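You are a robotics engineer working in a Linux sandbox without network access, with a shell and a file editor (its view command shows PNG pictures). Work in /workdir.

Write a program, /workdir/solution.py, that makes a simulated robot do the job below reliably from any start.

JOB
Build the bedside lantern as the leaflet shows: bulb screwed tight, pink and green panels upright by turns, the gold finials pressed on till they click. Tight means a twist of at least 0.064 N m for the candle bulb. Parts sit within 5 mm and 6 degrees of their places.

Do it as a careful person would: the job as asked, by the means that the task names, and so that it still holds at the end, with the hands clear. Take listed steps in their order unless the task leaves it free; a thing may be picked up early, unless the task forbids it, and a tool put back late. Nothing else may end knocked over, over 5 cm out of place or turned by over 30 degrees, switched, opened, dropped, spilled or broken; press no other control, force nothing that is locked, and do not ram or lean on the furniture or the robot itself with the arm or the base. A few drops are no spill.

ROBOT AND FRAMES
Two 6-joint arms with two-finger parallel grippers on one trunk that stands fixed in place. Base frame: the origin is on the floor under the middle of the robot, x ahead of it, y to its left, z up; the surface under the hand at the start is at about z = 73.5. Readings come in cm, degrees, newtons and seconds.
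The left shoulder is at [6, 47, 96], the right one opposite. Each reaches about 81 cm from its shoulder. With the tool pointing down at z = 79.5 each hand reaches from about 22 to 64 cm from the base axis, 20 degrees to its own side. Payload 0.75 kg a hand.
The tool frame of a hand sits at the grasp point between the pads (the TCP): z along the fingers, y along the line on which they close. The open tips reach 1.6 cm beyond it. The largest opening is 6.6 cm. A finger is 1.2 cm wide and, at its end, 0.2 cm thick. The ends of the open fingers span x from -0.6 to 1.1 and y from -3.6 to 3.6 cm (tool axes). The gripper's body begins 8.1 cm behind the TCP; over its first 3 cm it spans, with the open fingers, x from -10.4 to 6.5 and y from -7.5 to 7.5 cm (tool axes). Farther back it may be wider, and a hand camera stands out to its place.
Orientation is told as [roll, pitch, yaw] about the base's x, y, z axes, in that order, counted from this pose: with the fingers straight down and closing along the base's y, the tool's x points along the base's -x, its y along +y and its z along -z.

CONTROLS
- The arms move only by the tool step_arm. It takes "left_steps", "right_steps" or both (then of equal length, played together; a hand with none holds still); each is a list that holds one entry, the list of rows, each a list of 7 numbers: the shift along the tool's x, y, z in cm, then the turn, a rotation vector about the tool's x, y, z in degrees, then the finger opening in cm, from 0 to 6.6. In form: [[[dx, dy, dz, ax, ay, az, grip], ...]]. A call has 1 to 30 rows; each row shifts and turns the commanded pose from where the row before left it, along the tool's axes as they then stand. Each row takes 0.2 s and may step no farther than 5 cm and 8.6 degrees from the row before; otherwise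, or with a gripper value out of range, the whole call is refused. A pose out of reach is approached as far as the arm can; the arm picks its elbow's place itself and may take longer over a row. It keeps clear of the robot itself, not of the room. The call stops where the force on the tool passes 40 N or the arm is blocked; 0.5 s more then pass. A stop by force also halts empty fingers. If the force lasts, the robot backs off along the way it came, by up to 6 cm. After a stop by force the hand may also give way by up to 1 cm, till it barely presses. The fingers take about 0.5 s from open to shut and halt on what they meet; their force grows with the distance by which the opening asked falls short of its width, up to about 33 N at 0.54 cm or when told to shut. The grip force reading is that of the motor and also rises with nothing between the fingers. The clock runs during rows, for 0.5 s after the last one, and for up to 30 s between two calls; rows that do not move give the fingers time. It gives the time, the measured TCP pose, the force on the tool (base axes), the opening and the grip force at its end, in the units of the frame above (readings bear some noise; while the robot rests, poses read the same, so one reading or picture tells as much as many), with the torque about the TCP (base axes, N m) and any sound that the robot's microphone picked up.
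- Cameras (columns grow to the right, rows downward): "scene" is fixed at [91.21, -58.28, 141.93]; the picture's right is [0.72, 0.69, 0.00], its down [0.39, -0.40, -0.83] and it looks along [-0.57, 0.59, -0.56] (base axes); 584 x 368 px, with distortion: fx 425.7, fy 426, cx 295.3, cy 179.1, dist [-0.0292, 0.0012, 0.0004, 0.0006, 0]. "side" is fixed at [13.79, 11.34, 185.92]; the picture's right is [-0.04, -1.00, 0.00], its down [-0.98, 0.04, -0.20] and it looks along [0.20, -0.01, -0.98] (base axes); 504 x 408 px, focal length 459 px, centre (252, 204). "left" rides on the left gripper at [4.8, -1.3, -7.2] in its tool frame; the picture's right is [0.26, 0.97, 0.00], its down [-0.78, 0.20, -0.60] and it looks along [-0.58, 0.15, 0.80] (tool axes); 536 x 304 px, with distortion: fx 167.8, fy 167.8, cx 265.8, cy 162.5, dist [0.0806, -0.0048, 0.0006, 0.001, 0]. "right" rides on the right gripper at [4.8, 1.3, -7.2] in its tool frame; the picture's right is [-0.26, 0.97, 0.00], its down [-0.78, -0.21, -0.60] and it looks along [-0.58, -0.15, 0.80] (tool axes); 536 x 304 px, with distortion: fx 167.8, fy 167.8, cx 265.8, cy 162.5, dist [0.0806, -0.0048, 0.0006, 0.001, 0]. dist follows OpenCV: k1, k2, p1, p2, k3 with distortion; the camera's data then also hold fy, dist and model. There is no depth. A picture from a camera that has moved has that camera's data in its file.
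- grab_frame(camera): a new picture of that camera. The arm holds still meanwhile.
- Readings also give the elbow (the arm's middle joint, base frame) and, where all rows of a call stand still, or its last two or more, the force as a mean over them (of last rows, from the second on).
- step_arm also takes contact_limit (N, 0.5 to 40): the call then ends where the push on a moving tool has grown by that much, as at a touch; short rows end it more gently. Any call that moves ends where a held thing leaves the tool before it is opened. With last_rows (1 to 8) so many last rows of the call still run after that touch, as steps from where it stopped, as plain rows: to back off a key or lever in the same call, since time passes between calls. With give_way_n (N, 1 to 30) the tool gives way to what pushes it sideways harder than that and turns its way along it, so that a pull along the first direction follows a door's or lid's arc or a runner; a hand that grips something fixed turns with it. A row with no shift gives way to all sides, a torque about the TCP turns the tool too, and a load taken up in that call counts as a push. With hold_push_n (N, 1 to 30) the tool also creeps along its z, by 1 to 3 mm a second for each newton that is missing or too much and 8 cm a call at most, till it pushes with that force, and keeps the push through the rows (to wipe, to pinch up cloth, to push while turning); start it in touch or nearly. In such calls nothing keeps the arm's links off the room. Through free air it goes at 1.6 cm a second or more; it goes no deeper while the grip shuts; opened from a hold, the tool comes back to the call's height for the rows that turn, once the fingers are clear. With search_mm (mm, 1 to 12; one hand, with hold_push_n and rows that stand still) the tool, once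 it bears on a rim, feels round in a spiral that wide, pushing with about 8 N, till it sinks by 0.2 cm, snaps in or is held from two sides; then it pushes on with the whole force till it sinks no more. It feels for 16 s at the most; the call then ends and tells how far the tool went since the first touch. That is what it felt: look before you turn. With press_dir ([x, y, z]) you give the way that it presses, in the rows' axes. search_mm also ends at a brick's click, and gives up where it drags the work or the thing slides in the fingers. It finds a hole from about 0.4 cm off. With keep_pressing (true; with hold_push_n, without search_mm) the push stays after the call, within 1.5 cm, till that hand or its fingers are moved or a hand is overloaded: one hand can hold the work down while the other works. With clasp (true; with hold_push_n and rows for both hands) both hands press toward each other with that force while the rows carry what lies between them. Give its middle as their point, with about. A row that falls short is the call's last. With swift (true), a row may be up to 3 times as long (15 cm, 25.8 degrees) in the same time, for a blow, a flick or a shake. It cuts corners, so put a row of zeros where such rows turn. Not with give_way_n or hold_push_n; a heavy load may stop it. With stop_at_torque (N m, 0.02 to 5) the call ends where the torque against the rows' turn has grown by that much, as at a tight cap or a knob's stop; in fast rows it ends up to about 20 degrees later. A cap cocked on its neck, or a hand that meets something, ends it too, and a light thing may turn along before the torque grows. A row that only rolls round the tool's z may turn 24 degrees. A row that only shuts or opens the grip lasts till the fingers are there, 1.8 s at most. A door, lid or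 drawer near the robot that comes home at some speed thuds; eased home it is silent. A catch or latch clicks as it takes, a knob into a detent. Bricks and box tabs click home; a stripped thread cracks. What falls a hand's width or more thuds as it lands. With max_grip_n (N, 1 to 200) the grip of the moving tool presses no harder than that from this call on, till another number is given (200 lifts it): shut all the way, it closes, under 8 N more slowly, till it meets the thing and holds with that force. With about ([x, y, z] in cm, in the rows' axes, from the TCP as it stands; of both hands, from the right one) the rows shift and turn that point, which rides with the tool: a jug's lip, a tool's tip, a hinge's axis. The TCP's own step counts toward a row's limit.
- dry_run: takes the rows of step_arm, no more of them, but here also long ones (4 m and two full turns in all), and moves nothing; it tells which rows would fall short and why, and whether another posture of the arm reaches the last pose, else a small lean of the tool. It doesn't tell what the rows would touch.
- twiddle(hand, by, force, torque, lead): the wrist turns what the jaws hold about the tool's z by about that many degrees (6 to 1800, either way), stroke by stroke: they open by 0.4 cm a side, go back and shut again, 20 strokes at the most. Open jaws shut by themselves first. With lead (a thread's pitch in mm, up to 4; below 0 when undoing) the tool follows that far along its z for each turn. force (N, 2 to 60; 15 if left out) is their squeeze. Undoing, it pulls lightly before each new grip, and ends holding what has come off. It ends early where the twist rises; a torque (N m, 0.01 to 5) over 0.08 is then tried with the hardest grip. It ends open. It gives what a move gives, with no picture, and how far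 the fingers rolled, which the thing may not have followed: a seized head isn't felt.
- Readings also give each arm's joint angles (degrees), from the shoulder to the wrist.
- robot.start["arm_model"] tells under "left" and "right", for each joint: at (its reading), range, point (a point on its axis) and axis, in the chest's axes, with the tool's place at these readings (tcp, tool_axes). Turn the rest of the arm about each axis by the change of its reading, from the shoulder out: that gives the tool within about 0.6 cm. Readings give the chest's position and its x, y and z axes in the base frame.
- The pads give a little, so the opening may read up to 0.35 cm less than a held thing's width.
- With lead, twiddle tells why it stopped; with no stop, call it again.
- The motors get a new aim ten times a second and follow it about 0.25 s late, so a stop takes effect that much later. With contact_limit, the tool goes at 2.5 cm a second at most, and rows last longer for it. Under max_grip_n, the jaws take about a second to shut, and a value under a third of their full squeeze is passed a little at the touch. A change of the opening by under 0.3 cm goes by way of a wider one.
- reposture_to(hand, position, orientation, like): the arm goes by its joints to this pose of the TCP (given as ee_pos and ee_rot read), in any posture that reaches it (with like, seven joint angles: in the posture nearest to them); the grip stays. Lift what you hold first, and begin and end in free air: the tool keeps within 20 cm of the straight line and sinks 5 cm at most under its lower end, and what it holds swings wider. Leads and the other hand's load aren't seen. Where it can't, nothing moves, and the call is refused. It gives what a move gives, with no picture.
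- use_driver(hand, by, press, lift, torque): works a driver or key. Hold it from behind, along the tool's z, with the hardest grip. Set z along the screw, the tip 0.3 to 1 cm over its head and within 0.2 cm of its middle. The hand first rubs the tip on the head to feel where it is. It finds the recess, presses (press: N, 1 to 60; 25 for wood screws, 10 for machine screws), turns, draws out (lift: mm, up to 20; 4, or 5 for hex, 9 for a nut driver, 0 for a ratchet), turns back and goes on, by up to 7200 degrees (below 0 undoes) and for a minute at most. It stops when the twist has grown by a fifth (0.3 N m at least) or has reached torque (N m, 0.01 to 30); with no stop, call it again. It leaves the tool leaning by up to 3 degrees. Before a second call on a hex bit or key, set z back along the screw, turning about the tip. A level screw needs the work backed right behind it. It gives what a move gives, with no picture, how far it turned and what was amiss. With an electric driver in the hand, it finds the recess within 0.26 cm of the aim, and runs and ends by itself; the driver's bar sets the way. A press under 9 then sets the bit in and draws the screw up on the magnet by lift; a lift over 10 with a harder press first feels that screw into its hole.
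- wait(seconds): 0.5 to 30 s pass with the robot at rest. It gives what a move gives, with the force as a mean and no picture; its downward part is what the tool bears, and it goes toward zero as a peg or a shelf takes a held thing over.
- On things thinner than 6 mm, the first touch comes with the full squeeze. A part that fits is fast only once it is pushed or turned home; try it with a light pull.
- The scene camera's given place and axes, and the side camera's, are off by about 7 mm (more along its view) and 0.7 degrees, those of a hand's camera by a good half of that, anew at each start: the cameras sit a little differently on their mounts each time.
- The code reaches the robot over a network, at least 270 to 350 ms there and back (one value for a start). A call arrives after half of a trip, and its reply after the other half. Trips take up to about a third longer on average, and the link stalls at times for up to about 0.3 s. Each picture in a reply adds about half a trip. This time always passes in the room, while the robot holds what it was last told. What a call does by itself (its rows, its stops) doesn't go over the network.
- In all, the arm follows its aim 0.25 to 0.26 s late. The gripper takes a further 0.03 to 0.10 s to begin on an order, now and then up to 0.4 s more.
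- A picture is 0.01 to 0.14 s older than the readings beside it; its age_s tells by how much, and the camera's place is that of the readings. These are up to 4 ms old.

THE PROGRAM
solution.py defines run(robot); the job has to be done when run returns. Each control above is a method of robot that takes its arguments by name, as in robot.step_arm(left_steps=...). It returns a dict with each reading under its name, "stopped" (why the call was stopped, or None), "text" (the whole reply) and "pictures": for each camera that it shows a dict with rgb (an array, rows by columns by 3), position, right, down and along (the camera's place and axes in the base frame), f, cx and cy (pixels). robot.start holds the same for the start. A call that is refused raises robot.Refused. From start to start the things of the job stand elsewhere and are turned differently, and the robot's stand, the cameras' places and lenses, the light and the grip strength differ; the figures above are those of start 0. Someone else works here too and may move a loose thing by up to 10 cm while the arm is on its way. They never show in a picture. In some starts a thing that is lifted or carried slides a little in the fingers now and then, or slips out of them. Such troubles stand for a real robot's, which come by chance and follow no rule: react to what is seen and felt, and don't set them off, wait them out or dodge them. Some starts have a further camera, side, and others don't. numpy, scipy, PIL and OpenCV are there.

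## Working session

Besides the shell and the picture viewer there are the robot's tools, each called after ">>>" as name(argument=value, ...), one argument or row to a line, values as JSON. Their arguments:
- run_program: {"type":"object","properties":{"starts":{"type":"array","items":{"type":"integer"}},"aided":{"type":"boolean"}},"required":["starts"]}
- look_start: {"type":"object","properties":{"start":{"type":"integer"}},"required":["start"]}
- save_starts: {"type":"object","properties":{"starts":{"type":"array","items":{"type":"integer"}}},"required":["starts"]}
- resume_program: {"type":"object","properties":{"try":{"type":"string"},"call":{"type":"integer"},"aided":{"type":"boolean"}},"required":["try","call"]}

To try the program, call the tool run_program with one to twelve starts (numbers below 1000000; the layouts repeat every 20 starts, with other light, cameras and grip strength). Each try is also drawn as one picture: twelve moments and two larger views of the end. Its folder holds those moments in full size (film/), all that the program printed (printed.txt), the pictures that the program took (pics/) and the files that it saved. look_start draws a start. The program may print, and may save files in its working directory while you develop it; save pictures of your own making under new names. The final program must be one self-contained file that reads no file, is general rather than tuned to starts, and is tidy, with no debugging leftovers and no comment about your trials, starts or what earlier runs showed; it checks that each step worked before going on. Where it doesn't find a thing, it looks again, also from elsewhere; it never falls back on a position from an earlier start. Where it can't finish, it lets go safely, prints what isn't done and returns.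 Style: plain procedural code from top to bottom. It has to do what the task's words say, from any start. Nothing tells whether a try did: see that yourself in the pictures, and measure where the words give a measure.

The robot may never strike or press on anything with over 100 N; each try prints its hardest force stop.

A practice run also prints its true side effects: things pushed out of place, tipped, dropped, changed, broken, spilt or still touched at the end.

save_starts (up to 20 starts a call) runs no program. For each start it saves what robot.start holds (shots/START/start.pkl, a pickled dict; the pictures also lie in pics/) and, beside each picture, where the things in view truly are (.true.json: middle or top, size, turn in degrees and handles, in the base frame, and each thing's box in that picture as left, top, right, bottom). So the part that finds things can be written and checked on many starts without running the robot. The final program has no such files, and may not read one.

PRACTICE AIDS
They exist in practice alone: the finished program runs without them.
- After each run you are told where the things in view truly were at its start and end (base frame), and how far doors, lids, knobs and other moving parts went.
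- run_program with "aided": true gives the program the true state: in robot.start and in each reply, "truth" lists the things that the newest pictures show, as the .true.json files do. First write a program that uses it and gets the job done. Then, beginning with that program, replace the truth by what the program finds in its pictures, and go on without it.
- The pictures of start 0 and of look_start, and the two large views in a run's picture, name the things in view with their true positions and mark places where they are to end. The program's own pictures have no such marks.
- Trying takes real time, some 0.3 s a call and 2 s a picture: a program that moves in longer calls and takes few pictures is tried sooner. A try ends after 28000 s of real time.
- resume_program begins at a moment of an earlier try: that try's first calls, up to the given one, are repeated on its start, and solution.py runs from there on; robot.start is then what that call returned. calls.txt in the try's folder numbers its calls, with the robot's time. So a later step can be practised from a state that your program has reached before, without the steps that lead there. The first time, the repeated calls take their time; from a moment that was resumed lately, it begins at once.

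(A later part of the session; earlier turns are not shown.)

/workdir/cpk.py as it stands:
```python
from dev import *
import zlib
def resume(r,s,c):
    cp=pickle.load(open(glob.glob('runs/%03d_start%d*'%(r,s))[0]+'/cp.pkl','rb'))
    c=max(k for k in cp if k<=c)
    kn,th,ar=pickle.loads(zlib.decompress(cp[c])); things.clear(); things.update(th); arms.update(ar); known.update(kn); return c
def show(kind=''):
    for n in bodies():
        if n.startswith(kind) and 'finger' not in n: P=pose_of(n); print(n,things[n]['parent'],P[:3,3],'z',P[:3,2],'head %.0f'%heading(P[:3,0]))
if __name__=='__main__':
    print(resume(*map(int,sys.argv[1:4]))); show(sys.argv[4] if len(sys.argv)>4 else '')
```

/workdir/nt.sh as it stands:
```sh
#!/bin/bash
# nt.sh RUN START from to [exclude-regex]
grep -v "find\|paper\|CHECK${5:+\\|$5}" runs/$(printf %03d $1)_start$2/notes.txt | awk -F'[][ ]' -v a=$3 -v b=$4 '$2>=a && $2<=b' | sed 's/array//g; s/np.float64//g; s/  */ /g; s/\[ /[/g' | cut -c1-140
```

```bash
cd /workdir && python - <<'E'
import json,glob
print(open('shots/4/pics/000_scene.true.json').read()[-900:])
E
for s in 44 46 48 52 43 50 51 40; do echo == $s; grep "find finial\|missing\|rests\|gone" runs/014_start$s/notes.txt | sed 's/  */ /g' | cut -c1-100 | head -48 | awk '{printf "%s | ", $0} END {print ""}' | sed 's/find finial//g; s/\[[0-9]* [0-9]*s\]//g'| cut -c1-1500; done
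```

```text
": -90.0, "tilt": 0, "foot_top_z": [74.4, 88.0], "box": [210, 253, 238, 355]}, {"name": "lantern post", "centre": [28.9, 20.0, 82.4], "size": [1.5, 1.5, 16.1], "yaw": -90.0, "tilt": 0, "foot_top_z": [74.4, 90.5], "box": [309, 204, 320, 281]}, {"name": "bamboo panel", "centre": [29.0, 35.7, 81.2], "size": [6.0, 0.5, 13.6], "yaw": -90.0, "tilt": 0, "foot_top_z": [74.4, 88.0], "box": [268, 266, 288, 371]}, {"name": "lantern crown", "centre": [36.5, -22.5, 76.4], "size": [18.2, 16.1, 4.0], "yaw": -90.0, "tilt": 0, "foot_top_z": [74.4, 78.4], "box": [300, 154, 373, 190]}, {"name": "gold finial", "centre": [29.5, -35.5, 75.6], "size": [1.9, 1.9, 2.4], "yaw": -90.0, "tilt": 0, "foot_top_z": [74.4, 76.8], "box": [372, 148, 380, 158]}, {"name": "gold finial", "centre": [35.0, -35.5, 75.6], "size": [1.9, 1.9, 2.4], "yaw": -90.0, "tilt": 0, "foot_top_z": [74.4, 76.8], "box": [352, 145, 359, 155]}]}
== 44
  1 0.93 [ 34.96 -35.86 74.4 ] 1.00 |   1 0.92 [ 47.31 -39.6 74.4 ] 1.00 |   1 0.93 [ 44.37 -35.28 74.4 ] 1.00 |   1 0.91 [ 29.47 -35.83 74.4 ] 1.00 |   1 0.92 [ 33.05 -49.9 73.5 ] 1.00 |   1 0.93 [ 37.1 -43.22 74.4 ] 1.00 |   1 0.76 [ 47.09 -38.42 75.25] 0.00 |   1 0.72 [ 44.64 -36.44 75.25] 0.00 |   1 0.65 [ 34.72 -36.84 75.25] 0.00 |   1 0.67 [ 28.91 -36.65 75.25] 0.00 |   1 0.62 [ 33.64 -49.11 74.35] 0.00 |   1 0.66 [ 37.48 -44.08 75.25] 0.00 |   1 0.37 [57.54 -5.95 75.25] 0.00 |   1 0.24 [ 43.54 -19. 75.49] 1.00 |   1 0.24 [ 36.63 -14.98 75.46] 1.00 |   1 0.24 [ 29.68 -18.91 75.47] 1.00 |   1 0.16 [ 29.6 -26.91 75.47] 1.00 |   1 0.28 [ 36.53 -30.98 75.49] 1.00 |   1 0.27 [ 43.48 -27. 75.47] 1.00 |   6 0.93 [ 37.09 -43.22 74.4 ] 1.00 |   6 0.65 [ 37.48 -44.1 75.25] 0.00 |   6 0.29 [57.78 -5.89 75.25] 0.00 |   6 0.26 [ 43.53 -18.99 75.48] 1.00 |   6 0.23 [ 36.63 -14.97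 75.46] 1.00 |   6 0.23 [ 29.66 -18.9 75.47] 1.00 |   6 0.16 [ 29.59 -26.9 75.48] 1.00 |   6 0.27 [ 36.51 -30.97 75.5 ] 1.00 |   6 0.29 [ 43.47 -27. 75.47] 1.00 |  missing ['finial 6'] |   6 0.96 [ 37.07 -43.25 74.4 ] 1.00 |   6 0.71 [ 37.38 -44.12 75.25] 0.00 |   6 0.25 [ 43.52 -19.04 75.51] 1.00 |   6 0.22 [ 36.64 -14.99 75.47] 1.00 |   6 0.29 [ 29.66 -18.93 75.45] 1.00 |   6 0.19 [ 29.59 -26.93 75.48] 1.00 |   6 0.26 [ 36.49 -31.01 75.49] 1.00 |   6 0.28 [ 43.47 -27.04 75.53] 1.00 |   6 0.96 [ 37.07 -43.25 74.4 ] 1.00 |   6 0.71 [ 37.38 -44.12 75.25] 0.00 |   6 0.25 [ 43.52 -19.04 75.51] 1.00 |   6 0.22 [ 
== 46
  1 0.93 [ 40.37 -35.51 74.4 ] 1.00 |   1 0.91 [ 31.96 -37.26 74.4 ] 1.00 |   1 0.94 [ 43.23 -40.77 74.4 ] 1.00 |   1 0.93 [ 37.62 -47.5 73.5 ] 1.00 |   1 0.93 [ 45.75 -52.26 73.5 ] 1.00 |   1 0.88 [ 28.92 -51.65 73.5 ] 1.00 |   1 0.69 [ 43.54 -39.85 75.25] 0.00 |   1 0.61 [ 40.22 -36.21 75.25] 0.00 |   1 0.68 [ 32.23 -38.39 75.25] 0.00 |   1 0.70 [ 37.33 -48.56 74.35] 0.00 |   1 0.76 [ 46.08 -53.12 74.35] 0.00 |   1 0.53 [ 29.22 -52.52 74.35] 0.00 |   1 0.26 [ 45.31 -17.71 75.48] 1.00 |   1 0.19 [ 38.39 -13.71 75.46] 1.00 |   1 0.24 [ 31.45 -17.64 75.45] 1.00 |   1 0.14 [ 31.4 -25.66 75.47] 1.00 |   1 0.23 [ 38.3 -29.71 75.48] 1.00 |   1 0.26 [ 45.25 -25.73 75.48] 1.00 |  rests finial 6 0.91 [0. 0. 1.] |  missing [] |  missing [] |  missing [] |  gone green 2 115.08 0.32 |  missing [] |  missing [] |  rests finial 3 0.61 [0. 0. 1.] |  rests finial 4 0.64 [1. 0.07 0. ] |  missing [] |  rests finial 6 0.67 [0. 0. 1.] |  rests finial 6 0.64 [-0.76 0.65 0. ] |  missing [] |  rests finial 4 0.71 [0. 0. 1.] |  missing [] |  rests finial 4 0.59 [0. 0. 1.] |  rests finial 4 0.54 [ 0.75 -0.67 0. ] |  missing [] |  rests finial 4 0.71 [0. 0. 1.] |  missing [] |  rests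 finial 4 0.65 [0. 0. 1.] |  rests finial 4 0.51 [1. 0.04 0. ] |  missing [] |  rests finial 4 0.71 [0. 0. 1.] |  missing [] |  rests finial 4 0.59 [0. 0. 1.] |  rests finial 4 0.62 [-0.84 0.54 0. ] | 
== 48
  1 0.94 [ 45.42 -42.16 74.4 ] 1.00 |   1 0.87 [ 51.79 -40.65 74.4 ] 1.00 |   1 0.91 [ 36.2 -44.78 74.4 ] 1.00 |   1 0.92 [ 36.21 -39.74 74.4 ] 1.00 |   1 0.94 [ 53.52 -52.43 73.5 ] 1.00 |   1 0.94 [ 45.8 -54.72 73.5 ] 1.00 |   1 0.72 [ 52.19 -41.41 75.25] 0.00 |   1 0.65 [ 45.84 -43.01 75.25] 0.00 |   1 0.71 [ 35.82 -45.55 75.25] 0.00 |   1 0.65 [ 35.68 -40.54 75.25] 0.00 |   1 0.83 [ 53.9 -53.29 74.35] 0.00 |   1 0.73 [ 46.11 -55.71 74.35] 0.00 |   1 0.24 [ 50.12 -22.76 75.48] 1.00 |   1 0.23 [ 43.17 -18.81 75.46] 1.00 |   1 0.23 [ 36.25 -22.81 75.44] 1.00 |   1 0.19 [ 36.25 -30.83 75.52] 1.00 |   1 0.21 [ 43.2 -34.81 75.47] 1.00 |   1 0.27 [ 50.12 -30.78 75.5 ] 1.00 |  rests finial 5 0.91 [0. 0. 1.] |  rests finial 6 0.89 [0. 0. 1.] |  missing [] |  missing [] |  missing [] |  missing [] |  missing [] |  rests finial 2 0.73 [0. 0. 1.] |  rests finial 3 0.61 [0. 0. 1.] |  rests finial 3 0.65 [0. 0. 1.] |  rests finial 3 0.55 [-0.65 0.76 0. ] |  missing [] |  rests finial 5 0.69 [0. 0. 1.] |  rests finial 3 0.70 [0. 0. 1.] |  missing [] |  rests finial 3 0.60 [0. 0. 1.] |  rests finial 3 0.54 [ 0.59 -0.81 0. ] |  missing [] |  rests finial 3 0.71 [0. 0. 1.] |  missing [] |  rests finial 3 0.58 [0. 0. 1.] |  rests finial 3 0.60 [-0.61 0.79 0. ] |  missing [] |  rests finial 3 0.71 [0. 0. 1.] |  missing [] |  rests finial 3 0.57 [-0.65 0.76 0. ] |  missing [] |  rests finial 3 0.69 [0. 0. 1.] | 
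== 52
  1 0.92 [ 47.26 -30.89 74.4 ] 1.00 |   1 0.91 [ 30.2 -26.47 74.4 ] 1.00 |   1 0.93 [ 32.85 -30.65 74.4 ] 1.00 |   1 0.94 [ 43.19 -37.79 74.4 ] 1.00 |   1 0.92 [ 35.66 -45.14 73.5 ] 1.00 |   1 0.90 [ 25.6 -45.07 73.5 ] 1.00 |   1 0.80 [ 43.4 -38.73 75.25] 0.00 |   1 0.65 [ 48.03 -31.75 75.25] 0.00 |   1 0.73 [ 32.84 -31.56 75.25] 0.00 |   1 0.64 [ 29.69 -27.39 75.25] 0.00 |   1 0.78 [ 35.86 -44.09 74.35] 0.00 |   1 0.79 [ 25.83 -44.04 74.35] 0.00 |   1 0.28 [ 43.55 -38.48 74.35] 0.00 |   1 0.35 [ 52.97 -18.03 75.48] 1.00 |   1 0.28 [ 48.39 -11.45 75.46] 1.00 |   1 0.19 [ 40.4 -12.13 75.49] 1.00 |   1 0.19 [ 37.02 -19.38 75.47] 1.00 |   1 0.30 [ 41.61 -25.95 75.47] 1.00 |   1 0.33 [ 49.56 -25.26 75.46] 1.00 |  rests finial 6 0.91 [0. 0. 1.] |  missing [] |  missing [] |  missing [] |  missing [] |  missing [] |  rests finial 3 0.60 [0. 0. 1.] |  rests finial 5 0.66 [0. 0. 1.] |  rests finial 2 0.67 [0. 0. 1.] |  rests finial 1 0.71 [0. 0. 1.] |  rests finial 1 0.42 [1. 0.02 0. ] |  gone finial 1 41.57 0.37 |   1 0.87 [ 50.78 -34.74 74.4 ] 1.00 |   1 0.58 [ 51.75 -33.77 75.25] 0.00 |   1 0.00 [37.62 -2.25 91.34] 1.00 |   1 0.00 [30.68 1.72 91.34] 1.00 |  rests finial 1 0.88 [0. 0. 1.] |  missing [] |  rests finial 6 0.73 [0. 0. 1.] |  rests finial 6 0.63 [ 0.99 -0.11 0. ] |  missing [] |  rests finial 6 0.70 [0. 0. 1.] |  missing [] |  rests finial 6 0.55 [-0.88 0.48 0. ] |  missing [] |  missing [] |  missing [] |  missing [] | 
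== 43
  1 0.90 [ 34.57 -35.44 74.4 ] 1.00 |   1 0.93 [ 44.66 -38.63 74.4 ] 1.00 |   1 0.92 [ 29.1 -35.42 74.4 ] 1.00 |   1 0.93 [ 30.32 -42.57 74.4 ] 1.00 |   1 0.77 [ 41.06 -43.75 73.5 ] 1.00 |   1 0.93 [ 46.98 -48.29 73.5 ] 1.00 |   1 0.75 [ 45.07 -39.35 75.25] 0.00 |   1 0.65 [ 41.41 -44.73 74.35] 0.00 |   1 0.64 [ 28.7 -36.23 75.25] 0.00 |   1 0.60 [ 34.94 -36.09 75.25] 0.00 |   1 0.58 [ 29.53 -43.53 75.25] 0.00 |   1 0.82 [ 47.33 -49.26 74.35] 0.00 |   1 0.50 [ 41.02 -44.06 74.35] 0.00 |   1 0.26 [ 42.98 -18.44 75.48] 1.00 |   1 0.24 [ 36.05 -14.49 75.47] 1.00 |   1 0.23 [ 29.13 -18.49 75.47] 1.00 |   1 0.16 [ 29.14 -26.5 75.5 ] 1.00 |   1 0.24 [ 36.09 -30.49 75.49] 1.00 |   1 0.28 [ 42.99 -26.45 75.49] 1.00 |  rests finial 6 0.79 [0. 0. 1.] |  missing [] |  missing [] |  missing [] |  missing [] |  missing [] |  rests finial 1 0.73 [0. 0. 1.] |  rests finial 2 0.73 [0. 0. 1.] |  rests finial 6 0.67 [0. 0. 1.] |  rests finial 6 0.62 [-0.91 0.42 0. ] |  missing [] |  rests finial 6 0.81 [0. 0. 1.] |  missing [] |  rests finial 6 0.59 [0. 0. 1.] |  rests finial 6 0.53 [0. 0. 1.] |  missing [] | 
== 50
  1 0.93 [ 38.78 -27.08 74.4 ] 1.00 |   1 0.93 [ 45.86 -25.49 74.4 ] 1.00 |   1 0.92 [ 29.34 -25.48 74.4 ] 1.00 |   1 0.92 [ 30.06 -38.51 73.5 ] 1.00 |   1 0.92 [ 35.31 -39.29 73.5 ] 1.00 |   1 0.73 [ 32.74 -34.89 73.5 ] 1.00 |   1 0.68 [ 39. -28.18 75.25] 0.00 |   1 0.72 [ 46.25 -26.24 75.25] 0.00 |   1 0.59 [ 30.19 -24.56 75.25] 0.00 |   1 0.77 [ 29.79 -39.45 74.35] 0.00 |   1 0.69 [ 32.32 -34.43 74.35] 0.00 |   1 0.75 [ 35.13 -40.29 74.35] 0.00 |   1 0.29 [43.3 -8.51 75.46] 1.00 |   1 0.23 [36.38 -4.55 75.46] 1.00 |   1 0.21 [29.43 -8.55 75.48] 1.00 |   1 0.18 [ 29.43 -16.52 75.45] 1.00 |   1 0.24 [ 36.36 -20.55 75.49] 1.00 |   1 0.32 [ 43.3 -16.56 75.5 ] 1.00 |  rests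 finial 6 0.86 [0.02 1. 0. ] |  missing [] |  missing [] |  missing [] |  missing [] |  missing [] |  rests finial 6 0.64 [-0.02 -1. 0. ] |  missing [] |  rests finial 6 0.73 [-0.04 -1. 0. ] |  missing [] | 
== 51
  1 0.90 [ 27.33 -37.96 74.4 ] 1.00 |   1 0.89 [ 23.92 -40.69 74.4 ] 1.00 |   1 0.88 [ 23.92 -35.67 74.4 ] 1.00 |   1 0.94 [ 36.82 -45.74 73.5 ] 1.00 |   1 0.88 [ 40.41 -38.43 74.4 ] 1.00 |   1 0.81 [ 32.17 -45.97 73.5 ] 1.00 |   1 0.82 [ 36.75 -46.67 74.35] 0.00 |   1 0.60 [ 27.56 -38.58 75.25] 0.00 |   1 0.64 [ 24.21 -39.64 75.25] 0.00 |   1 0.59 [ 24.26 -36.92 75.25] 0.00 |   1 0.58 [ 40.06 -39.77 75.25] 0.00 |   1 0.87 [ 32.04 -46.52 74.35] 0.00 |   1 0.27 [ 31.84 -46.05 74.35] 0.00 |   1 0.46 [49.79 -5.88 75.25] 0.00 |   1 0.24 [ 37.91 -18.74 75.48] 1.00 |   1 0.21 [ 31.02 -14.75 75.45] 1.00 |   1 0.21 [ 24.07 -18.71 75.45] 1.00 |   1 0.22 [ 24.04 -26.72 75.48] 1.00 |   1 0.16 [ 30.95 -30.76 75.46] 1.00 |   1 0.28 [ 37.88 -26.77 75.5 ] 1.00 |  rests finial 3 0.89 [0. 0. 1.] |  rests finial 4 0.89 [0. 0. 1.] |  rests finial 5 0.89 [0. 0. 1.] |  rests finial 6 0.90 [0.07 1. 0. ] |  missing [] |  missing [] |  missing [] |  gone green 2 119.78 0.33 |  missing [] |  gone pink 1 40.23 0.29 |  missing ['pink 1'] |  rests finial 1 0.61 [0. 0. 1.] |  rests finial 5 0.01 [0. 0. 1.] |  gone finial 5 47.06 0.00 |   5 0.80 [ 28.81 -32.12 74.4 ] 1.00 |   5 0.57 [ 28.59 -32.88 75.25] 0.00 |   5 0.14 [53.59 -4.44 75.25] 0.00 |   5 0.00 [24.84 -4.84 91.19] 1.00 |   5 0.00 [31.8 -8.78 91.23] 1.00 |   5 0.00 [38.69 -4.72 91.25] 1.00 |  rests finial 5 0.82 [0. 0. 1.] |  missing [] |  rests finial 6 0.72 [-0.12 -0.99 0. ] |  missing [] |  rests finial 6 0.62 [-0.09 -1. 0. ] |  rests finial 
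== 40
  1 0.91 [ 48.86 -28.92 74.4 ] 1.00 |   1 0.93 [ 37.78 -26.18 74.4 ] 1.00 |   1 0.91 [ 32.33 -26.31 74.4 ] 1.00 |   1 0.72 [ 42.41 -36.15 73.5 ] 1.00 |   1 0.84 [ 27.34 -41.65 73.5 ] 1.00 |   1 0.87 [ 38.07 -34.28 74.4 ] 1.00 |   1 0.71 [ 49.37 -29.86 75.25] 0.00 |   1 0.66 [ 38.16 -26.87 75.25] 0.00 |   1 0.65 [ 31.95 -27.11 75.25] 0.00 |   1 0.63 [ 41.72 -35.66 74.35] 0.00 |   1 0.45 [ 28.2 -41.45 74.35] 0.00 |   1 0.65 [ 42.39 -36.35 74.35] 0.00 |   1 0.61 [ 38.51 -35.1 75.25] 0.00 |   1 0.27 [ 32.35 -26.61 75.25] 0.00 |   1 0.25 [ 48.45 -13.74 75.51] 1.00 |   1 0.23 [43.59 -7.36 75.47] 1.00 |   1 0.20 [35.65 -8.41 75.47] 1.00 |   1 0.18 [ 32.58 -15.76 75.47] 1.00 |   1 0.19 [ 37.44 -22.16 75.49] 1.00 |   1 0.26 [ 45.37 -21.12 75.46] 1.00 |  rests finial 4 0.85 [0. 0. 1.] |  rests finial 5 0.89 [0.14 0.99 0. ] |   6 0.87 [ 38.09 -34.28 74.4 ] 1.00 |   6 0.58 [ 38.53 -35.1 75.25] 0.00 |   6 0.26 [ 48.45 -13.73 75.51] 1.00 |   6 0.25 [43.6 -7.35 75.48] 1.00 |   6 0.19 [35.65 -8.41 75.46] 1.00 |   6 0.19 [ 32.59 -15.76 75.47] 1.00 |   6 0.19 [ 37.44 -22.15 75.49] 1.00 |   6 0.25 [ 45.37 -21.11 75.46] 1.00 |  missing ['finial 6'] |   6 0.94 [ 38.08 -34.3 74.4 ] 1.00 |   6 0.65 [ 37.32 -33.97 75.25] 0.00 |   6 0.46 [57.42 5.7 75.25] 0.00 |   6 0.30 [ 48.44 -13.75 75.56] 1.00 |   6 0.26 [43.58 -7.37 75.5 ] 1.00 |   6 0.23 [35.66 -8.45 75.58] 1.00 |   6 0.22 [ 32.57 -15.78 75.47] 1.00 |   6 0.21 [ 37.42 -22.18 75.51] 1.00 |   6 0.27 [ 45.37 -21.13 75.47] 1.00 |   6 0.94 [ 38.08 -
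```

```bash
cd /workdir && python cpk.py 14 44 690 ring; python cpk.py 14 40 690 ring;  for s in 52 58 45; do echo == $s; n=$(grep -m1 "out of reach" runs/014_start$s/notes.txt | awk -F'[][ ]' '{print $2}'); ./nt.sh 14 $s $((n-8)) $((n+16)) "again"; done
```

```text
686
ring None [ 37.27 -44.17  74.41] z [0. 0. 1.] head -0
665
ring None [ 39.25 -34.6   74.4 ] z [0. 0. 1.] head -0
== 52
[751 1287s] missing []
[751 1287s] plan 10.57 right finial 6 48.00
[753 1298s] inspect finial 6 5/0.66
[753 1298s] at finial 6 [15.16 8.23 -16.71]
[754 1301s] step_arm ["right hand out of reach, approached as far as the arm can: row 6 (row 6: the arm would meet the robot's body; short b
[755 1302s] TROUBLE the right arm was stopped: out of reach
[764 1318s] missing []
[764 1318s] plan 10.57 right finial 6 48.00
[766 1329s] inspect finial 6 5/0.65
[766 1329s] at finial 6 [15.18 8.23 -16.8 ]
[767 1332s] step_arm ["right hand out of reach, approached as far as the arm can: row 6 (row 6: the arm would meet the robot's body; short b
[768 1333s] TROUBLE the right arm was stopped: out of reach
== 58
[730 1240s] inspect finial 5 27/0.66 crown 184/0.74
[732 1243s] inspect finial 5 20/0.96 crown 165/0.80
[732 1243s] placed finial 5 [-0.04 -0.04 0.2 ] 0.70
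[732 1243s] plan 1.90 right finial 6 0.00
[734 1248s] inspect finial 6 15/0.93
[734 1248s] at finial 6 [0.12 -0.09 -22.53]
[736 1252s] inspect finial 6 23/0.86
[736 1252s] at finial 6 [0.13 0.12 -3.1 ]
[737 1253s] step_arm ["right hand out of reach, approached as far as the arm can: row 1 (row 1: the arm would meet the robot's body; short b
[737 1253s] REFUSED reposture_to it found no way there; nothing moved
[739 1256s] TROUBLE the right arm was stopped: out of reach
[748 1269s] missing []
[748 1269s] plan 1.91 right finial 6 0.00
[750 1272s] inspect finial 6 15/1.00
[750 1272s] at finial 6 [0.04 -0.19 -22.42]
[752 1276s] inspect finial 6 24/0.95
[752 1276s] at finial 6 [-0.06 0.2 -2.96]
[753 1278s] step_arm ["right hand out of reach, approached as far as the arm can: row 3 (row 3: the arm would meet the robot's body; short b
[753 1278s] REFUSED reposture_to it found no way there; nothing moved
== 45
[826 1484s] inspect finial 4 27/0.66 crown 166/0.75
[828 1487s] inspect finial 4 21/0.81 crown 203/0.72
[828 1487s] placed finial 4 [-0.04 0.01 0.04] 0.59
[828 1487s] plan 1.85 right finial 6 0.00
[830 1492s] inspect finial 6 14/0.90
[830 1492s] at finial 6 [-0.08 -0.04 -22.4 ]
[832 1495s] inspect finial 6 24/1.00
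[832 1495s] at finial 6 [0.01 -0.03 -3.08]
[833 1498s] step_arm ["right hand out of reach, approached as far as the arm can: row 5 (row 5: the arm would meet the robot's body; short b
[833 1498s] REFUSED reposture_to it found no way there; nothing moved
[835 1500s] TROUBLE the right arm was stopped: out of reach
[844 1514s] missing []
[844 1514s] plan 1.86 right finial 6 0.00
[846 1517s] inspect finial 6 14/1.00
[846 1517s] at finial 6 [-0.18 -0.06 -22.6 ]
[848 1521s] inspect finial 6 24/0.93
[848 1521s] at finial 6 [0.04 -0.09 -2.95]
[849 1523s] step_arm ["right hand out of reach, approached as far as the arm can: row 4 (row 4: the arm would meet the robot's body; short b
[849 1523s] REFUSED reposture_to it found no way there; nothing moved
```

```bash
cd /workdir && for s in 52 58 45; do grep "out of reach, appr" runs/014_start$s/notes.txt | cut -c1-420 | head -3; done; python cpk.py 14 58 732 "finial 6"; python cpk.py 14 45 828 "finial 6"; python cpk.py 14 52 751 "finial 6"; ./nt.sh 14 45 880 905 "again"; tail -3 runs/014_start45/calls.txt
```

```text
[754 1301s] step_arm ["right hand out of reach, approached as far as the arm can: row 6 (row 6: the arm would meet the robot's body; short by 1.2 cm and 0.0 degrees)"]
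[767 1332s] step_arm ["right hand out of reach, approached as far as the arm can: row 6 (row 6: the arm would meet the robot's body; short by 1.5 cm and 0.0 degrees)"]
[780 1363s] step_arm ["right hand out of reach, approached as far as the arm can: row 6 (row 6: the arm would meet the robot's body; short by 1.4 cm and 0.0 degrees)"]
[737 1253s] step_arm ["right hand out of reach, approached as far as the arm can: row 1 (row 1: the arm would meet the robot's body; short by 0.4 cm and 0.0 degrees)"]
[753 1278s] step_arm ["right hand out of reach, approached as far as the arm can: row 3 (row 3: the arm would meet the robot's body; short by 0.4 cm and 0.0 degrees)"]
[771 1306s] step_arm ["right hand out of reach, approached as far as the arm can: row 3 (row 3: the arm would meet the robot's body; short by 0.4 cm and 0.0 degrees)"]
[833 1498s] step_arm ["right hand out of reach, approached as far as the arm can: row 5 (row 5: the arm would meet the robot's body; short by 0.3 cm and 0.0 degrees)"]
[849 1523s] step_arm ["right hand out of reach, approached as far as the arm can: row 4 (row 4: the arm would meet the robot's body; short by 0.4 cm and 0.0 degrees)"]
[866 1550s] step_arm ["right hand out of reach, approached as far as the arm can: row 4 (row 4: the arm would meet the robot's body; short by 0.4 cm and 0.0 degrees)"]
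732
finial 6 None [ 22.99 -41.79  73.48] z [0. 0. 1.] head 3
828
finial 6 None [ 23.96 -45.65  73.5 ] z [0. 0. 1.] head 10
751
finial 6 None [ 26.24 -45.52  74.35] z [-0.88  0.48  0.  ] head 152
[881 1572s] inspect finial 6 24/0.90
[881 1572s] at finial 6 [0.07 -0.01 -3.1 ]
[882 1575s] step_arm ["right hand out of reach, approached as far as the arm can: row 4 (row 4: the arm would meet the robot's body; short b
[882 1575s] REFUSED reposture_to it found no way there; nothing moved
[884 1577s] TROUBLE the right arm was stopped: out of reach
[893 1590s] missing []
[893 1590s] plan 1.86 right finial 6 0.00
[895 1594s] inspect finial 6 14/1.00
[895 1594s] at finial 6 [-0.03 0.1 -22.41]
[897 1598s] inspect finial 6 24/0.97
[897 1598s] at finial 6 [0.12 0. -3.05]
[899 1600s] inspect finial 6 28/1.00
[899 1600s] at finial 6 [0.26 0.05 -0.56]
[901 1602s] inspect finial 6 28/0.93
[901 1602s] at finial 6 [-0.06 0.02 -0.45]
[903 1604s] inspect finial 6 29/0.83
[903 1604s] rests finial 6 0.74 [0. 0. 1.]
[903 1604s] at finial 6 [-0.1 0.03 -0.38]
[904 1606s] opening 1.72
930 1646.5 s step_arm
931 1646.9 s grab_frame
932 1653.0 s step_arm
```

View /workdir/runs/014_start58/film.png

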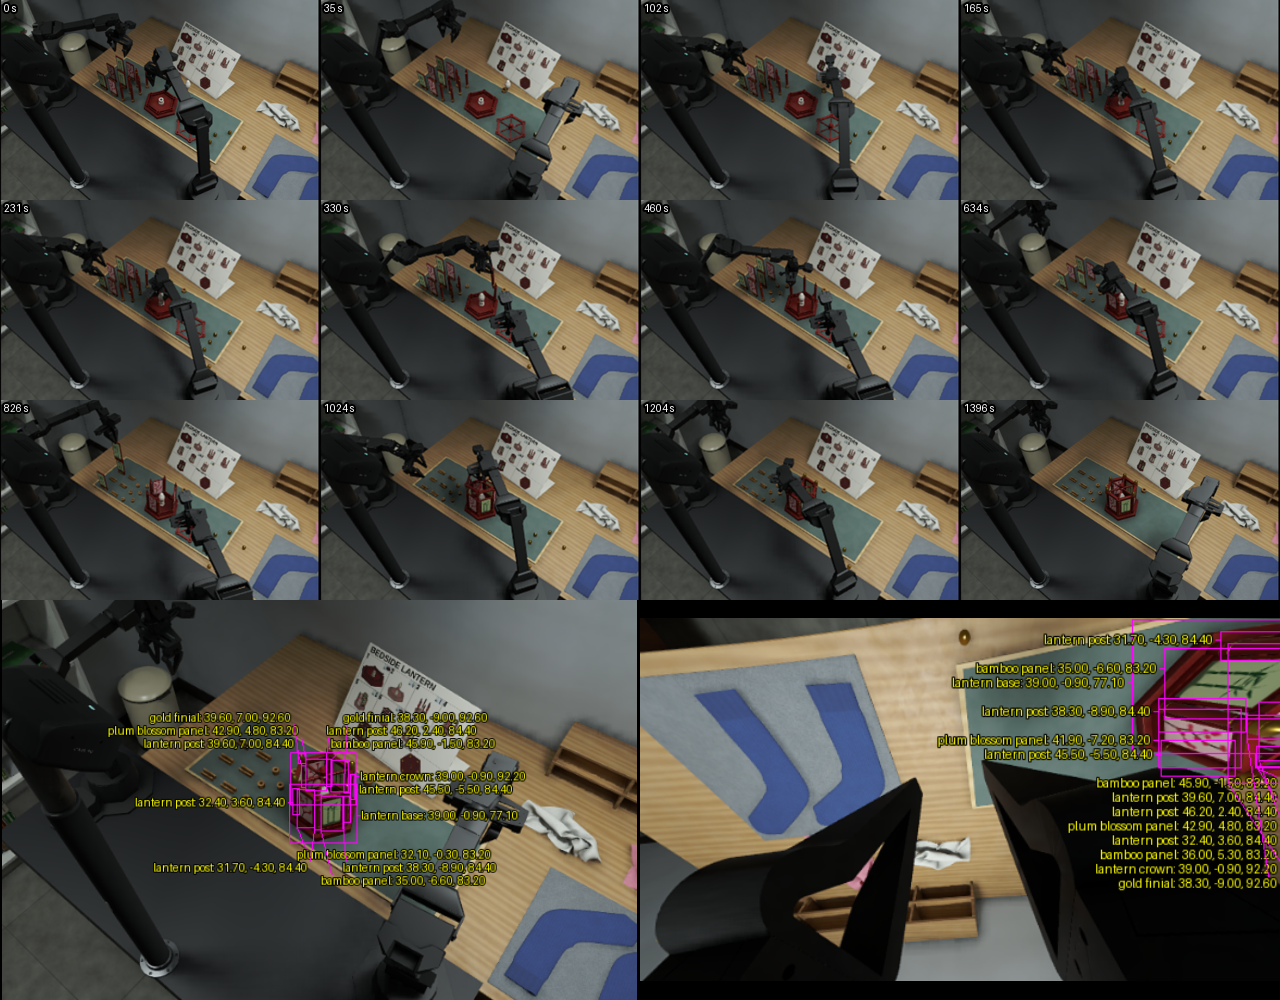

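```bash
cd /workdir && n=$(grep -m1 "plan.*green 1" runs/014_start42/notes.txt | awk -F'[][ ]' '{print $2}'); grep "plan\|TROUBLE\|placed\|gone" runs/014_start42/notes.txt | cut -c1-90 | tail -22; ./nt.sh 14 42 $n $((n+62)) "again\| at "
```

```text
[387 681s] plan 0.81 left pink 1  0.00
[425 750s] placed pink 1 [-0.02  0.1   0.01] 0.47
[425 750s] plan 0.80 left pink 2  0.00
[455 798s] placed pink 2 [0.   0.04 0.14] 0.48
[464 814s] plan 1.02 left green 1  10.00
[538 970s] TROUBLE the green 1 doesn't go into its place
[563 1018s] placed green 1 [-0.17 -0.06  0.  ] 0.00
[563 1018s] plan 1.03 left green 1  10.00
[637 1171s] TROUBLE the green 1 doesn't go into its place
[662 1218s] placed green 1 [-0.29 -0.06  0.01] 0.00
[662 1218s] plan 1.03 left green 1  10.00
[733 1369s] TROUBLE the green 1 doesn't go into its place
[743 1387s] gone pink 2 30.12 0.32
[743 1387s] gone pink 3 148.24 0.43
[771 1438s] gone pink 2 184.50 0.19
[786 1476s] placed green 1 [0.02 0.06 0.  ] 0.00
[786 1476s] plan 1.00 left green 1  10.00
[817 1525s] placed green 1 [0.01 0.12 0.1 ] 0.21
[817 1525s] plan 0.96 left green 2  10.00
[853 1589s] placed green 2 [-0.02  0.08  0.2 ] 0.19
[853 1589s] plan 0.97 left green 3  0.00
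[883 1639s] placed green 3 [-0.02  0.11 -0.04] 0.73
[464 814s] missing []
[464 814s] sits [('pink 3', ([0.03, 0.08, -0.07]), (0.3308945996575938)), ('pink 1', ([-0.08, 0.05, 0.01]), (0.0796038773941313)), ('pink 2'
[464 814s] plan 1.02 left green 1 10.00
[466 820s] inspect green 1 37/0.95
[468 823s] inspect green 1 70/0.89
[470 826s] inspect green 1 78/0.93
[471 828s] opening 0.38
[473 829s] inspect green 1 69/0.69
[473 829s] held [-0.06 0. -0.02 0.01 -0.16 -0.1 ]
[478 840s] inspect green 1 56/0.80 green 1 56/0.91 base 56/0.93 base 26/0.72
[481 844s] inspect green 1 23/0.86 green 1 62/0.90 base 56/0.98 base 23/0.99
[484 847s] inspect green 1 22/0.88 green 1 59/0.90 base 55/0.96 base 24/0.88
[484 847s] hover [0.05 0.01 2.43] 0.32 [-0.11 0.02 -0.05 0.01 0.03 -0.18]
[485 852s] skewed [-0.21 -0.04 1.71] [-9.1 9.4 -2.4]
[486 856s] square [-0.15 -0.17 1.67] [7.8 -7.5 -1. ]
[487 857s] lower 1.00 [-0.14 -0.2 1.4 ] [9.8 -9.8 1.9]
[490 861s] inspect green 1 20/0.94 green 1 60/0.88 base 55/0.98 base 26/0.81
[490 861s] hover [0.11 0.03 2.14] 1.00 [-0.12 0.03 -0.08 -0.01 0.84 -0.31]
[491 866s] skewed [-0.09 -0.18 1.81] [-9. 9.4 -2.2]
[492 869s] square [-0.03 -0.28 1.84] [9.1 -7.7 -0.7]
[493 871s] lower 1.00 [-0.01 -0.11 1.41] [11.1 -9.5 1.4]
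[496 875s] inspect green 1 22/0.93 green 1 61/0.91 base 55/0.97 base 25/0.84
[496 875s] hover [-0.03 -0.03 2.71] 0.51 [-0.13 0.03 -0.09 -0.02 1.39 -0.41]
[497 879s] skewed [-0.08 -0.11 1.79] [-9.7 9.5 -2.1]
[498 883s] square [-0.03 -0.17 1.72] [7.3 -7.8 -1.3]
[499 885s] lower 1.00 [-0.1 -0.24 1.58] [2.9 -2.1 7.5]
[502 888s] inspect green 1 22/0.86 green 1 61/0.97 base 55/0.95 base 23/0.80
[502 888s] hover [0.11 0.03 2.51] 0.48 [-0.13 0.03 -0.09 -0.04 1.84 -0.47]
[503 893s] skewed [-0.09 -0.33 1.82] [-4.2 4.8 -0.5]
[504 897s] square [0. -0.19 1.83] [9.5 -9.8 -0.3]
[505 898s] lower 1.00 [-0.04 -0.16 1.51] [8. -7.5 0.6]
[508 902s] inspect green 1 22/0.90 green 1 62/0.92 base 55/0.95 base 21/0.80
[508 902s] hover [0.05 -0.1 2.58] 0.32 [-0.14 0.03 -0.11 -0.06 2.39 -0.54]
[509 907s] skewed [0.06 -0.44 1.8 ] [-3.5 4.8 -1.2]
[510 910s] square [0.13 -0.46 1.86] [10.4 -8.8 -1.2]
[511 912s] lower 1.00 [0.04 -0.51 1.59] [10.1 -10. 2.1]
[514 916s] inspect green 1 22/0.89 green 1 63/0.96 base 55/0.99 base 25/0.76
[514 916s] hover [0.24 0.02 2.43] 0.65 [-0.16 0.03 -0.1 -0.06 2.85 -0.59]
[515 920s] skewed [-0.29 -0.29 1.82] [-4. 3.2 0.1]
[516 924s] square [-0.22 -0.32 1.9 ] [9.9 -9.2 0.4]
[517 926s] lower 1.00 [-0.37 -0.46 1.99] [9.5 -9.9 3.1]
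[520 929s] inspect green 1 22/0.93 green 1 64/0.96 base 55/0.96 base 24/0.84
[520 929s] hover [0.04 0.12 2.55] 0.52 [-0.15 0.03 -0.1 -0.07 3.06 -0.63]
[521 934s] skewed [-0.07 -0.33 1.9 ] [-7.7 7.9 -1.3]
[522 938s] square [-0.06 -0.47 1.79] [7.7 -6.6 -0.8]
[523 940s] lower 1.00 [-0.04 -0.43 1.61] [10.3 -9.7 1.7]
[526 943s] inspect green 1 21/0.92 green 1 65/0.95 base 55/0.97 base 20/0.83
[526 943s] hover [-0.08 -0.26 2.74] 0.10 [-0.15 0.03 -0.12 -0.08 3.16 -0.65]
```

View /workdir/runs/014_start42/film.png

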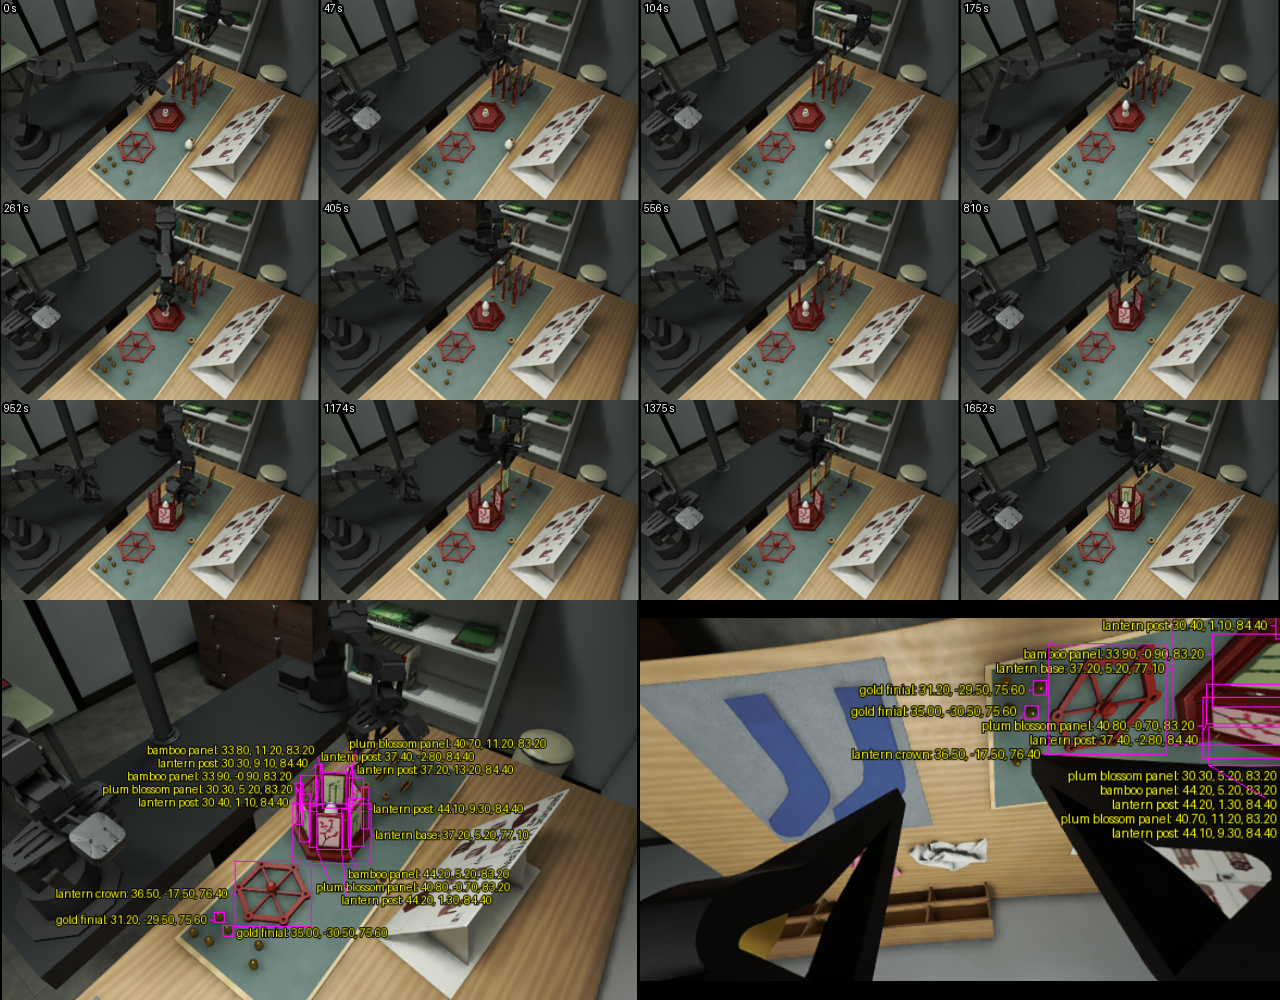

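```bash
cd /workdir && cat > pt.py <<'E'
import re,sys,glob,numpy as np
run=int(sys.argv[1]); verbose=len(sys.argv)>2
def nums(s): return [float(x) for x in re.findall(r'-?\d+\.?\d*(?:e-?\d+)?',s)]
tot=[]
for d in sorted(glob.glob('runs/%03d_start*'%run)):
    out=[];cur=None
    for l in open(d+'/notes.txt'):
        b=l.split('] ',1)[-1].strip()
        if b.startswith('plan'):
            w=b.split(); cur=dict(name=w[3]+(w[4] if w[4].isdigit() else ''),side=w[2],tilt=w[-1],tries=[],relay='relay' in b); out.append(cur)
        elif cur is None: continue
        elif b.startswith('hover'): h=nums(b)[:3]
        elif b.startswith('skewed'): sk=nums(b)[:3]
        elif b.startswith('square'): cur['tries'].append([h,sk,nums(b)[:3],None])
        elif b.startswith('lower'):
            v=nums(b)
            if cur['name'][:4] in('pink','gree'): cur['tries'][-1][3]=v[1:4]
            elif not cur['tries'] or v[0]>=cur['last']: cur['tries'].append([h,None,None,v[1:4]])
            cur['last']=v[0]
    print(d[-7:],' '.join('%s%s%s:%d'%(c['name'][0]+c['name'][1],c['side'][0].upper(),c['tilt'].split('.')[0],len(c['tries'])) for c in out if c['name'][:4] in('pink','gree') or len(c['tries'])>1))
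    for c in out:
        if c['name'][:4] in('pink','gree'):
            for k,t in enumerate(c['tries']):
                if t[3]: tot.append([k,t[3][2]<0.8,*t[0],*t[1],*t[2],*t[3]])
tot=np.array(tot); np.set_printoptions(precision=2,suppress=True,linewidth=200)
for nm,m in(('ok',tot[:,1]==1),('fail',tot[:,1]==0),('fail first',(tot[:,1]==0)&(tot[:,0]==0))):
    print(nm,m.sum(),'mean',tot[m,2:].mean(0),'\n    sd',tot[m,2:].std(0))
if verbose: print(tot[(tot[:,1]==0)&(tot[:,0]<2)])
E
python pt.py 14 v
```

```text
start40 piL10:1 piL0:1 piL0:1 grL0:1 grL0:1 grL0:1
start42 piL0:1 piR20:1 piL0:2 piL0:1 grL10:10 grL10:10 grL10:10 grL10:1 grL10:2 grL0:1
start43 piL0:4 piR0:1 piL0:3 piL0:2 grL20:4 grL20:2 grL0:1
start44 piL0:1 piR0:1 piL0:2 piL0:1 grL20:1 grL20:1 grL0:1
start45 piL0:1 piL0:7 piR20:2 piR0:1 piL0:1 grL20:1 grL20:1 grL0:5 fiR0:2 fiR0:2
start46 poL20:7 poL10:2 piL0:1 piR10:4 piL0:1 piL0:1 grL20:1 grL20:2 grL0:2 fiR15:2
start47 piL0:1 piR0:1 piL10:1 piL0:4 grL28:1 grL20:1 grL0:1
start48 piL10:1 piR20:1 piL20:1 piL10:1 grL10:1 grR10:1 grL28:1 grL10:2
start50 piL0:1 piL0:4 piL0:1 grL0:2 grL0:1 grL0:1 fiR48:2
start51 piL0:1 piR0:1 piL0:1 piL0:1 grL10:1 grL10:1 grL0:1
start52 piL0:1 piR20:1 piL0:1 piL0:1 grL10:2 grL0:1 grL0:1 fiR48:2
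start58 piL0:1 piR0:0 piR0:0 piR0:1 piL10:1 piL0:2 grL28:1 grL20:1 grL0:3
ok 87 mean [ 0.03  0.01  2.43 -0.01  0.    1.62  0.    0.02  1.63 -0.    0.01  0.04] 
    sd [0.11 0.08 0.11 0.12 0.16 0.11 0.1  0.11 0.09 0.09 0.13 0.09]
fail 68 mean [ 0.03  0.01  2.5  -0.09 -0.06  1.74 -0.05 -0.07  1.72 -0.11 -0.16  1.58] 
    sd [0.1  0.1  0.13 0.13 0.26 0.12 0.1  0.27 0.12 0.15 0.31 0.19]
fail first 24 mean [ 0.01  0.03  2.52 -0.06  0.05  1.68 -0.04  0.05  1.65 -0.07  0.01  1.49] 
    sd [0.09 0.08 0.14 0.13 0.18 0.13 0.1  0.16 0.11 0.17 0.25 0.16]
[[ 0.    0.    0.1   0.15  2.49 -0.09  0.38  1.73 -0.06  0.37  1.71 -0.07  0.35  1.54]
 [ 0.    0.    0.05  0.01  2.43 -0.21 -0.04  1.71 -0.15 -0.17  1.67 -0.14 -0.2   1.4 ]
 [ 1.    0.    0.11  0.03  2.14 -0.09 -0.18  1.81 -0.03 -0.28  1.84 -0.01 -0.11  1.41]
 [ 0.    0.    0.02  0.03  2.78 -0.16 -0.09  1.62 -0.19  0.03  1.52 -0.21  0.    1.29]
 [ 1.    0.    0.13  0.14  2.41 -0.07 -0.31  1.69  0.   -0.26  1.59 -0.05 -0.36  1.58]
 [ 0.    0.   -0.03 -0.06  2.38 -0.17 -0.05  1.83 -0.12 -0.04  1.64 -0.14 -0.06  1.32]
 [ 1.    0.    0.19  0.11  2.27 -0.11 -0.21  1.79 -0.06 -0.33  1.81 -0.15 -0.42  1.68]
 [ 0.    0.    0.03  0.    2.63 -0.22  0.15  1.64 -0.12  0.11  1.55 -0.14  0.15  1.29]
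 [ 0.    0.    0.23  0.1   2.72 -0.13 -0.15  1.94 -0.15 -0.15  1.92 -0.35 -0.27  1.87]
 [ 1.    0.    0.06  0.04  2.43 -0.19 -0.05  1.87 -0.12 -0.14  1.88 -0.28 -0.34  1.84]
 [ 0.    0.   -0.01 -0.03  2.43  0.05  0.31  1.55  0.01  0.33  1.52 -0.12  0.37  1.51]
 [ 1.    0.    0.1   0.    2.34 -0.07  0.39  1.62  0.02  0.3   1.61 -0.07  0.38  1.51]
 [ 0.    0.    0.07  0.09  2.51 -0.06  0.08  1.59 -0.14 -0.04  1.61 -0.2  -0.16  1.55]
 [ 0.    0.    0.02  0.04  2.47 -0.06 -0.05  1.63  0.07  0.05  1.61 -0.   -0.01  1.35]
 [ 1.    0.    0.08  0.1   2.43 -0.02 -0.16  1.67  0.05 -0.2   1.63 -0.02 -0.26  1.61]
 [ 0.    0.    0.07  0.1   2.62 -0.    0.28  1.79  0.01  0.14  1.64 -0.02  0.15  1.42]
 [ 0.    0.   -0.19  0.11  2.84 -0.15 -0.13  1.55  0.04 -0.    1.59 -0.07 -0.01  1.34]
 [ 0.    0.   -0.08  0.07  2.49 -0.12  0.17  1.59 -0.1   0.08  1.58 -0.04 -0.23  1.56]
 [ 1.    0.   -0.09  0.01  2.58 -0.17  0.24  1.67 -0.2   0.24  1.69 -0.2  -0.2   1.59]
 [ 0.    0.    0.02 -0.1   2.51  0.22 -0.04  1.8   0.11 -0.16  1.77  0.47  0.09  1.73]
 [ 0.    0.   -0.01  0.17  2.14 -0.12  0.08  1.62 -0.08  0.09  1.66 -0.08 -0.33  1.54]
 [ 1.    0.   -0.05  0.01  2.44 -0.15  0.12  1.58 -0.17  0.1   1.66 -0.15 -0.31  1.56]
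 [ 0.    0.    0.14  0.01  2.57  0.17  0.19  1.74  0.13  0.23  1.71  0.27  0.09  1.52]
 [ 1.    0.   -0.07 -0.01  2.4   0.23  0.03  1.82  0.28  0.24  1.77  0.29  0.27  1.59]
 [ 0.    0.   -0.07 -0.04  2.39 -0.08 -0.23  1.57  0.05 -0.15  1.59 -0.14  0.01  1.41]
 [ 0.    0.    0.04  0.05  2.59 -0.12  0.12  1.5  -0.08  0.2   1.64 -0.05  0.48  1.46]
 [ 0.    0.    0.04 -0.    2.48  0.01  0.03  1.65  0.   -0.09  1.73 -0.13 -0.22  1.48]
 [ 1.    0.    0.   -0.13  2.59 -0.11  0.03  1.68 -0.09 -0.09  1.72 -0.17 -0.29  1.55]
 [ 0.    0.   -0.16  0.04  2.39  0.19 -0.08  1.57  0.16  0.    1.62  0.11 -0.34  1.46]
 [ 0.    0.    0.05  0.06  2.51 -0.33  0.44  1.97 -0.18  0.34  1.99 -0.33  0.42  1.94]
 [ 1.    0.    0.21 -0.03  2.49  0.05  0.51  1.9  -0.13  0.28  1.88 -0.32  0.4   1.84]
 [ 0.    0.    0.02 -0.12  2.62 -0.03 -0.28  1.52 -0.07 -0.07  1.55 -0.1  -0.17  1.52]
 [ 0.    0.   -0.04 -0.08  2.47  0.08 -0.14  1.53  0.02  0.02  1.5   0.01 -0.04  1.29]
 [ 0.    0.   -0.01  0.11  2.53 -0.01  0.08  1.74 -0.05 -0.11  1.61 -0.16 -0.28  1.55]
 [ 0.    0.   -0.05 -0.02  2.48  0.01  0.14  1.82  0.01  0.29  1.72 -0.    0.42  1.49]
 [ 1.    0.   -0.2   0.06  2.73 -0.   -0.06  1.81  0.03  0.25  1.78  0.05  0.19  1.31]]
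```

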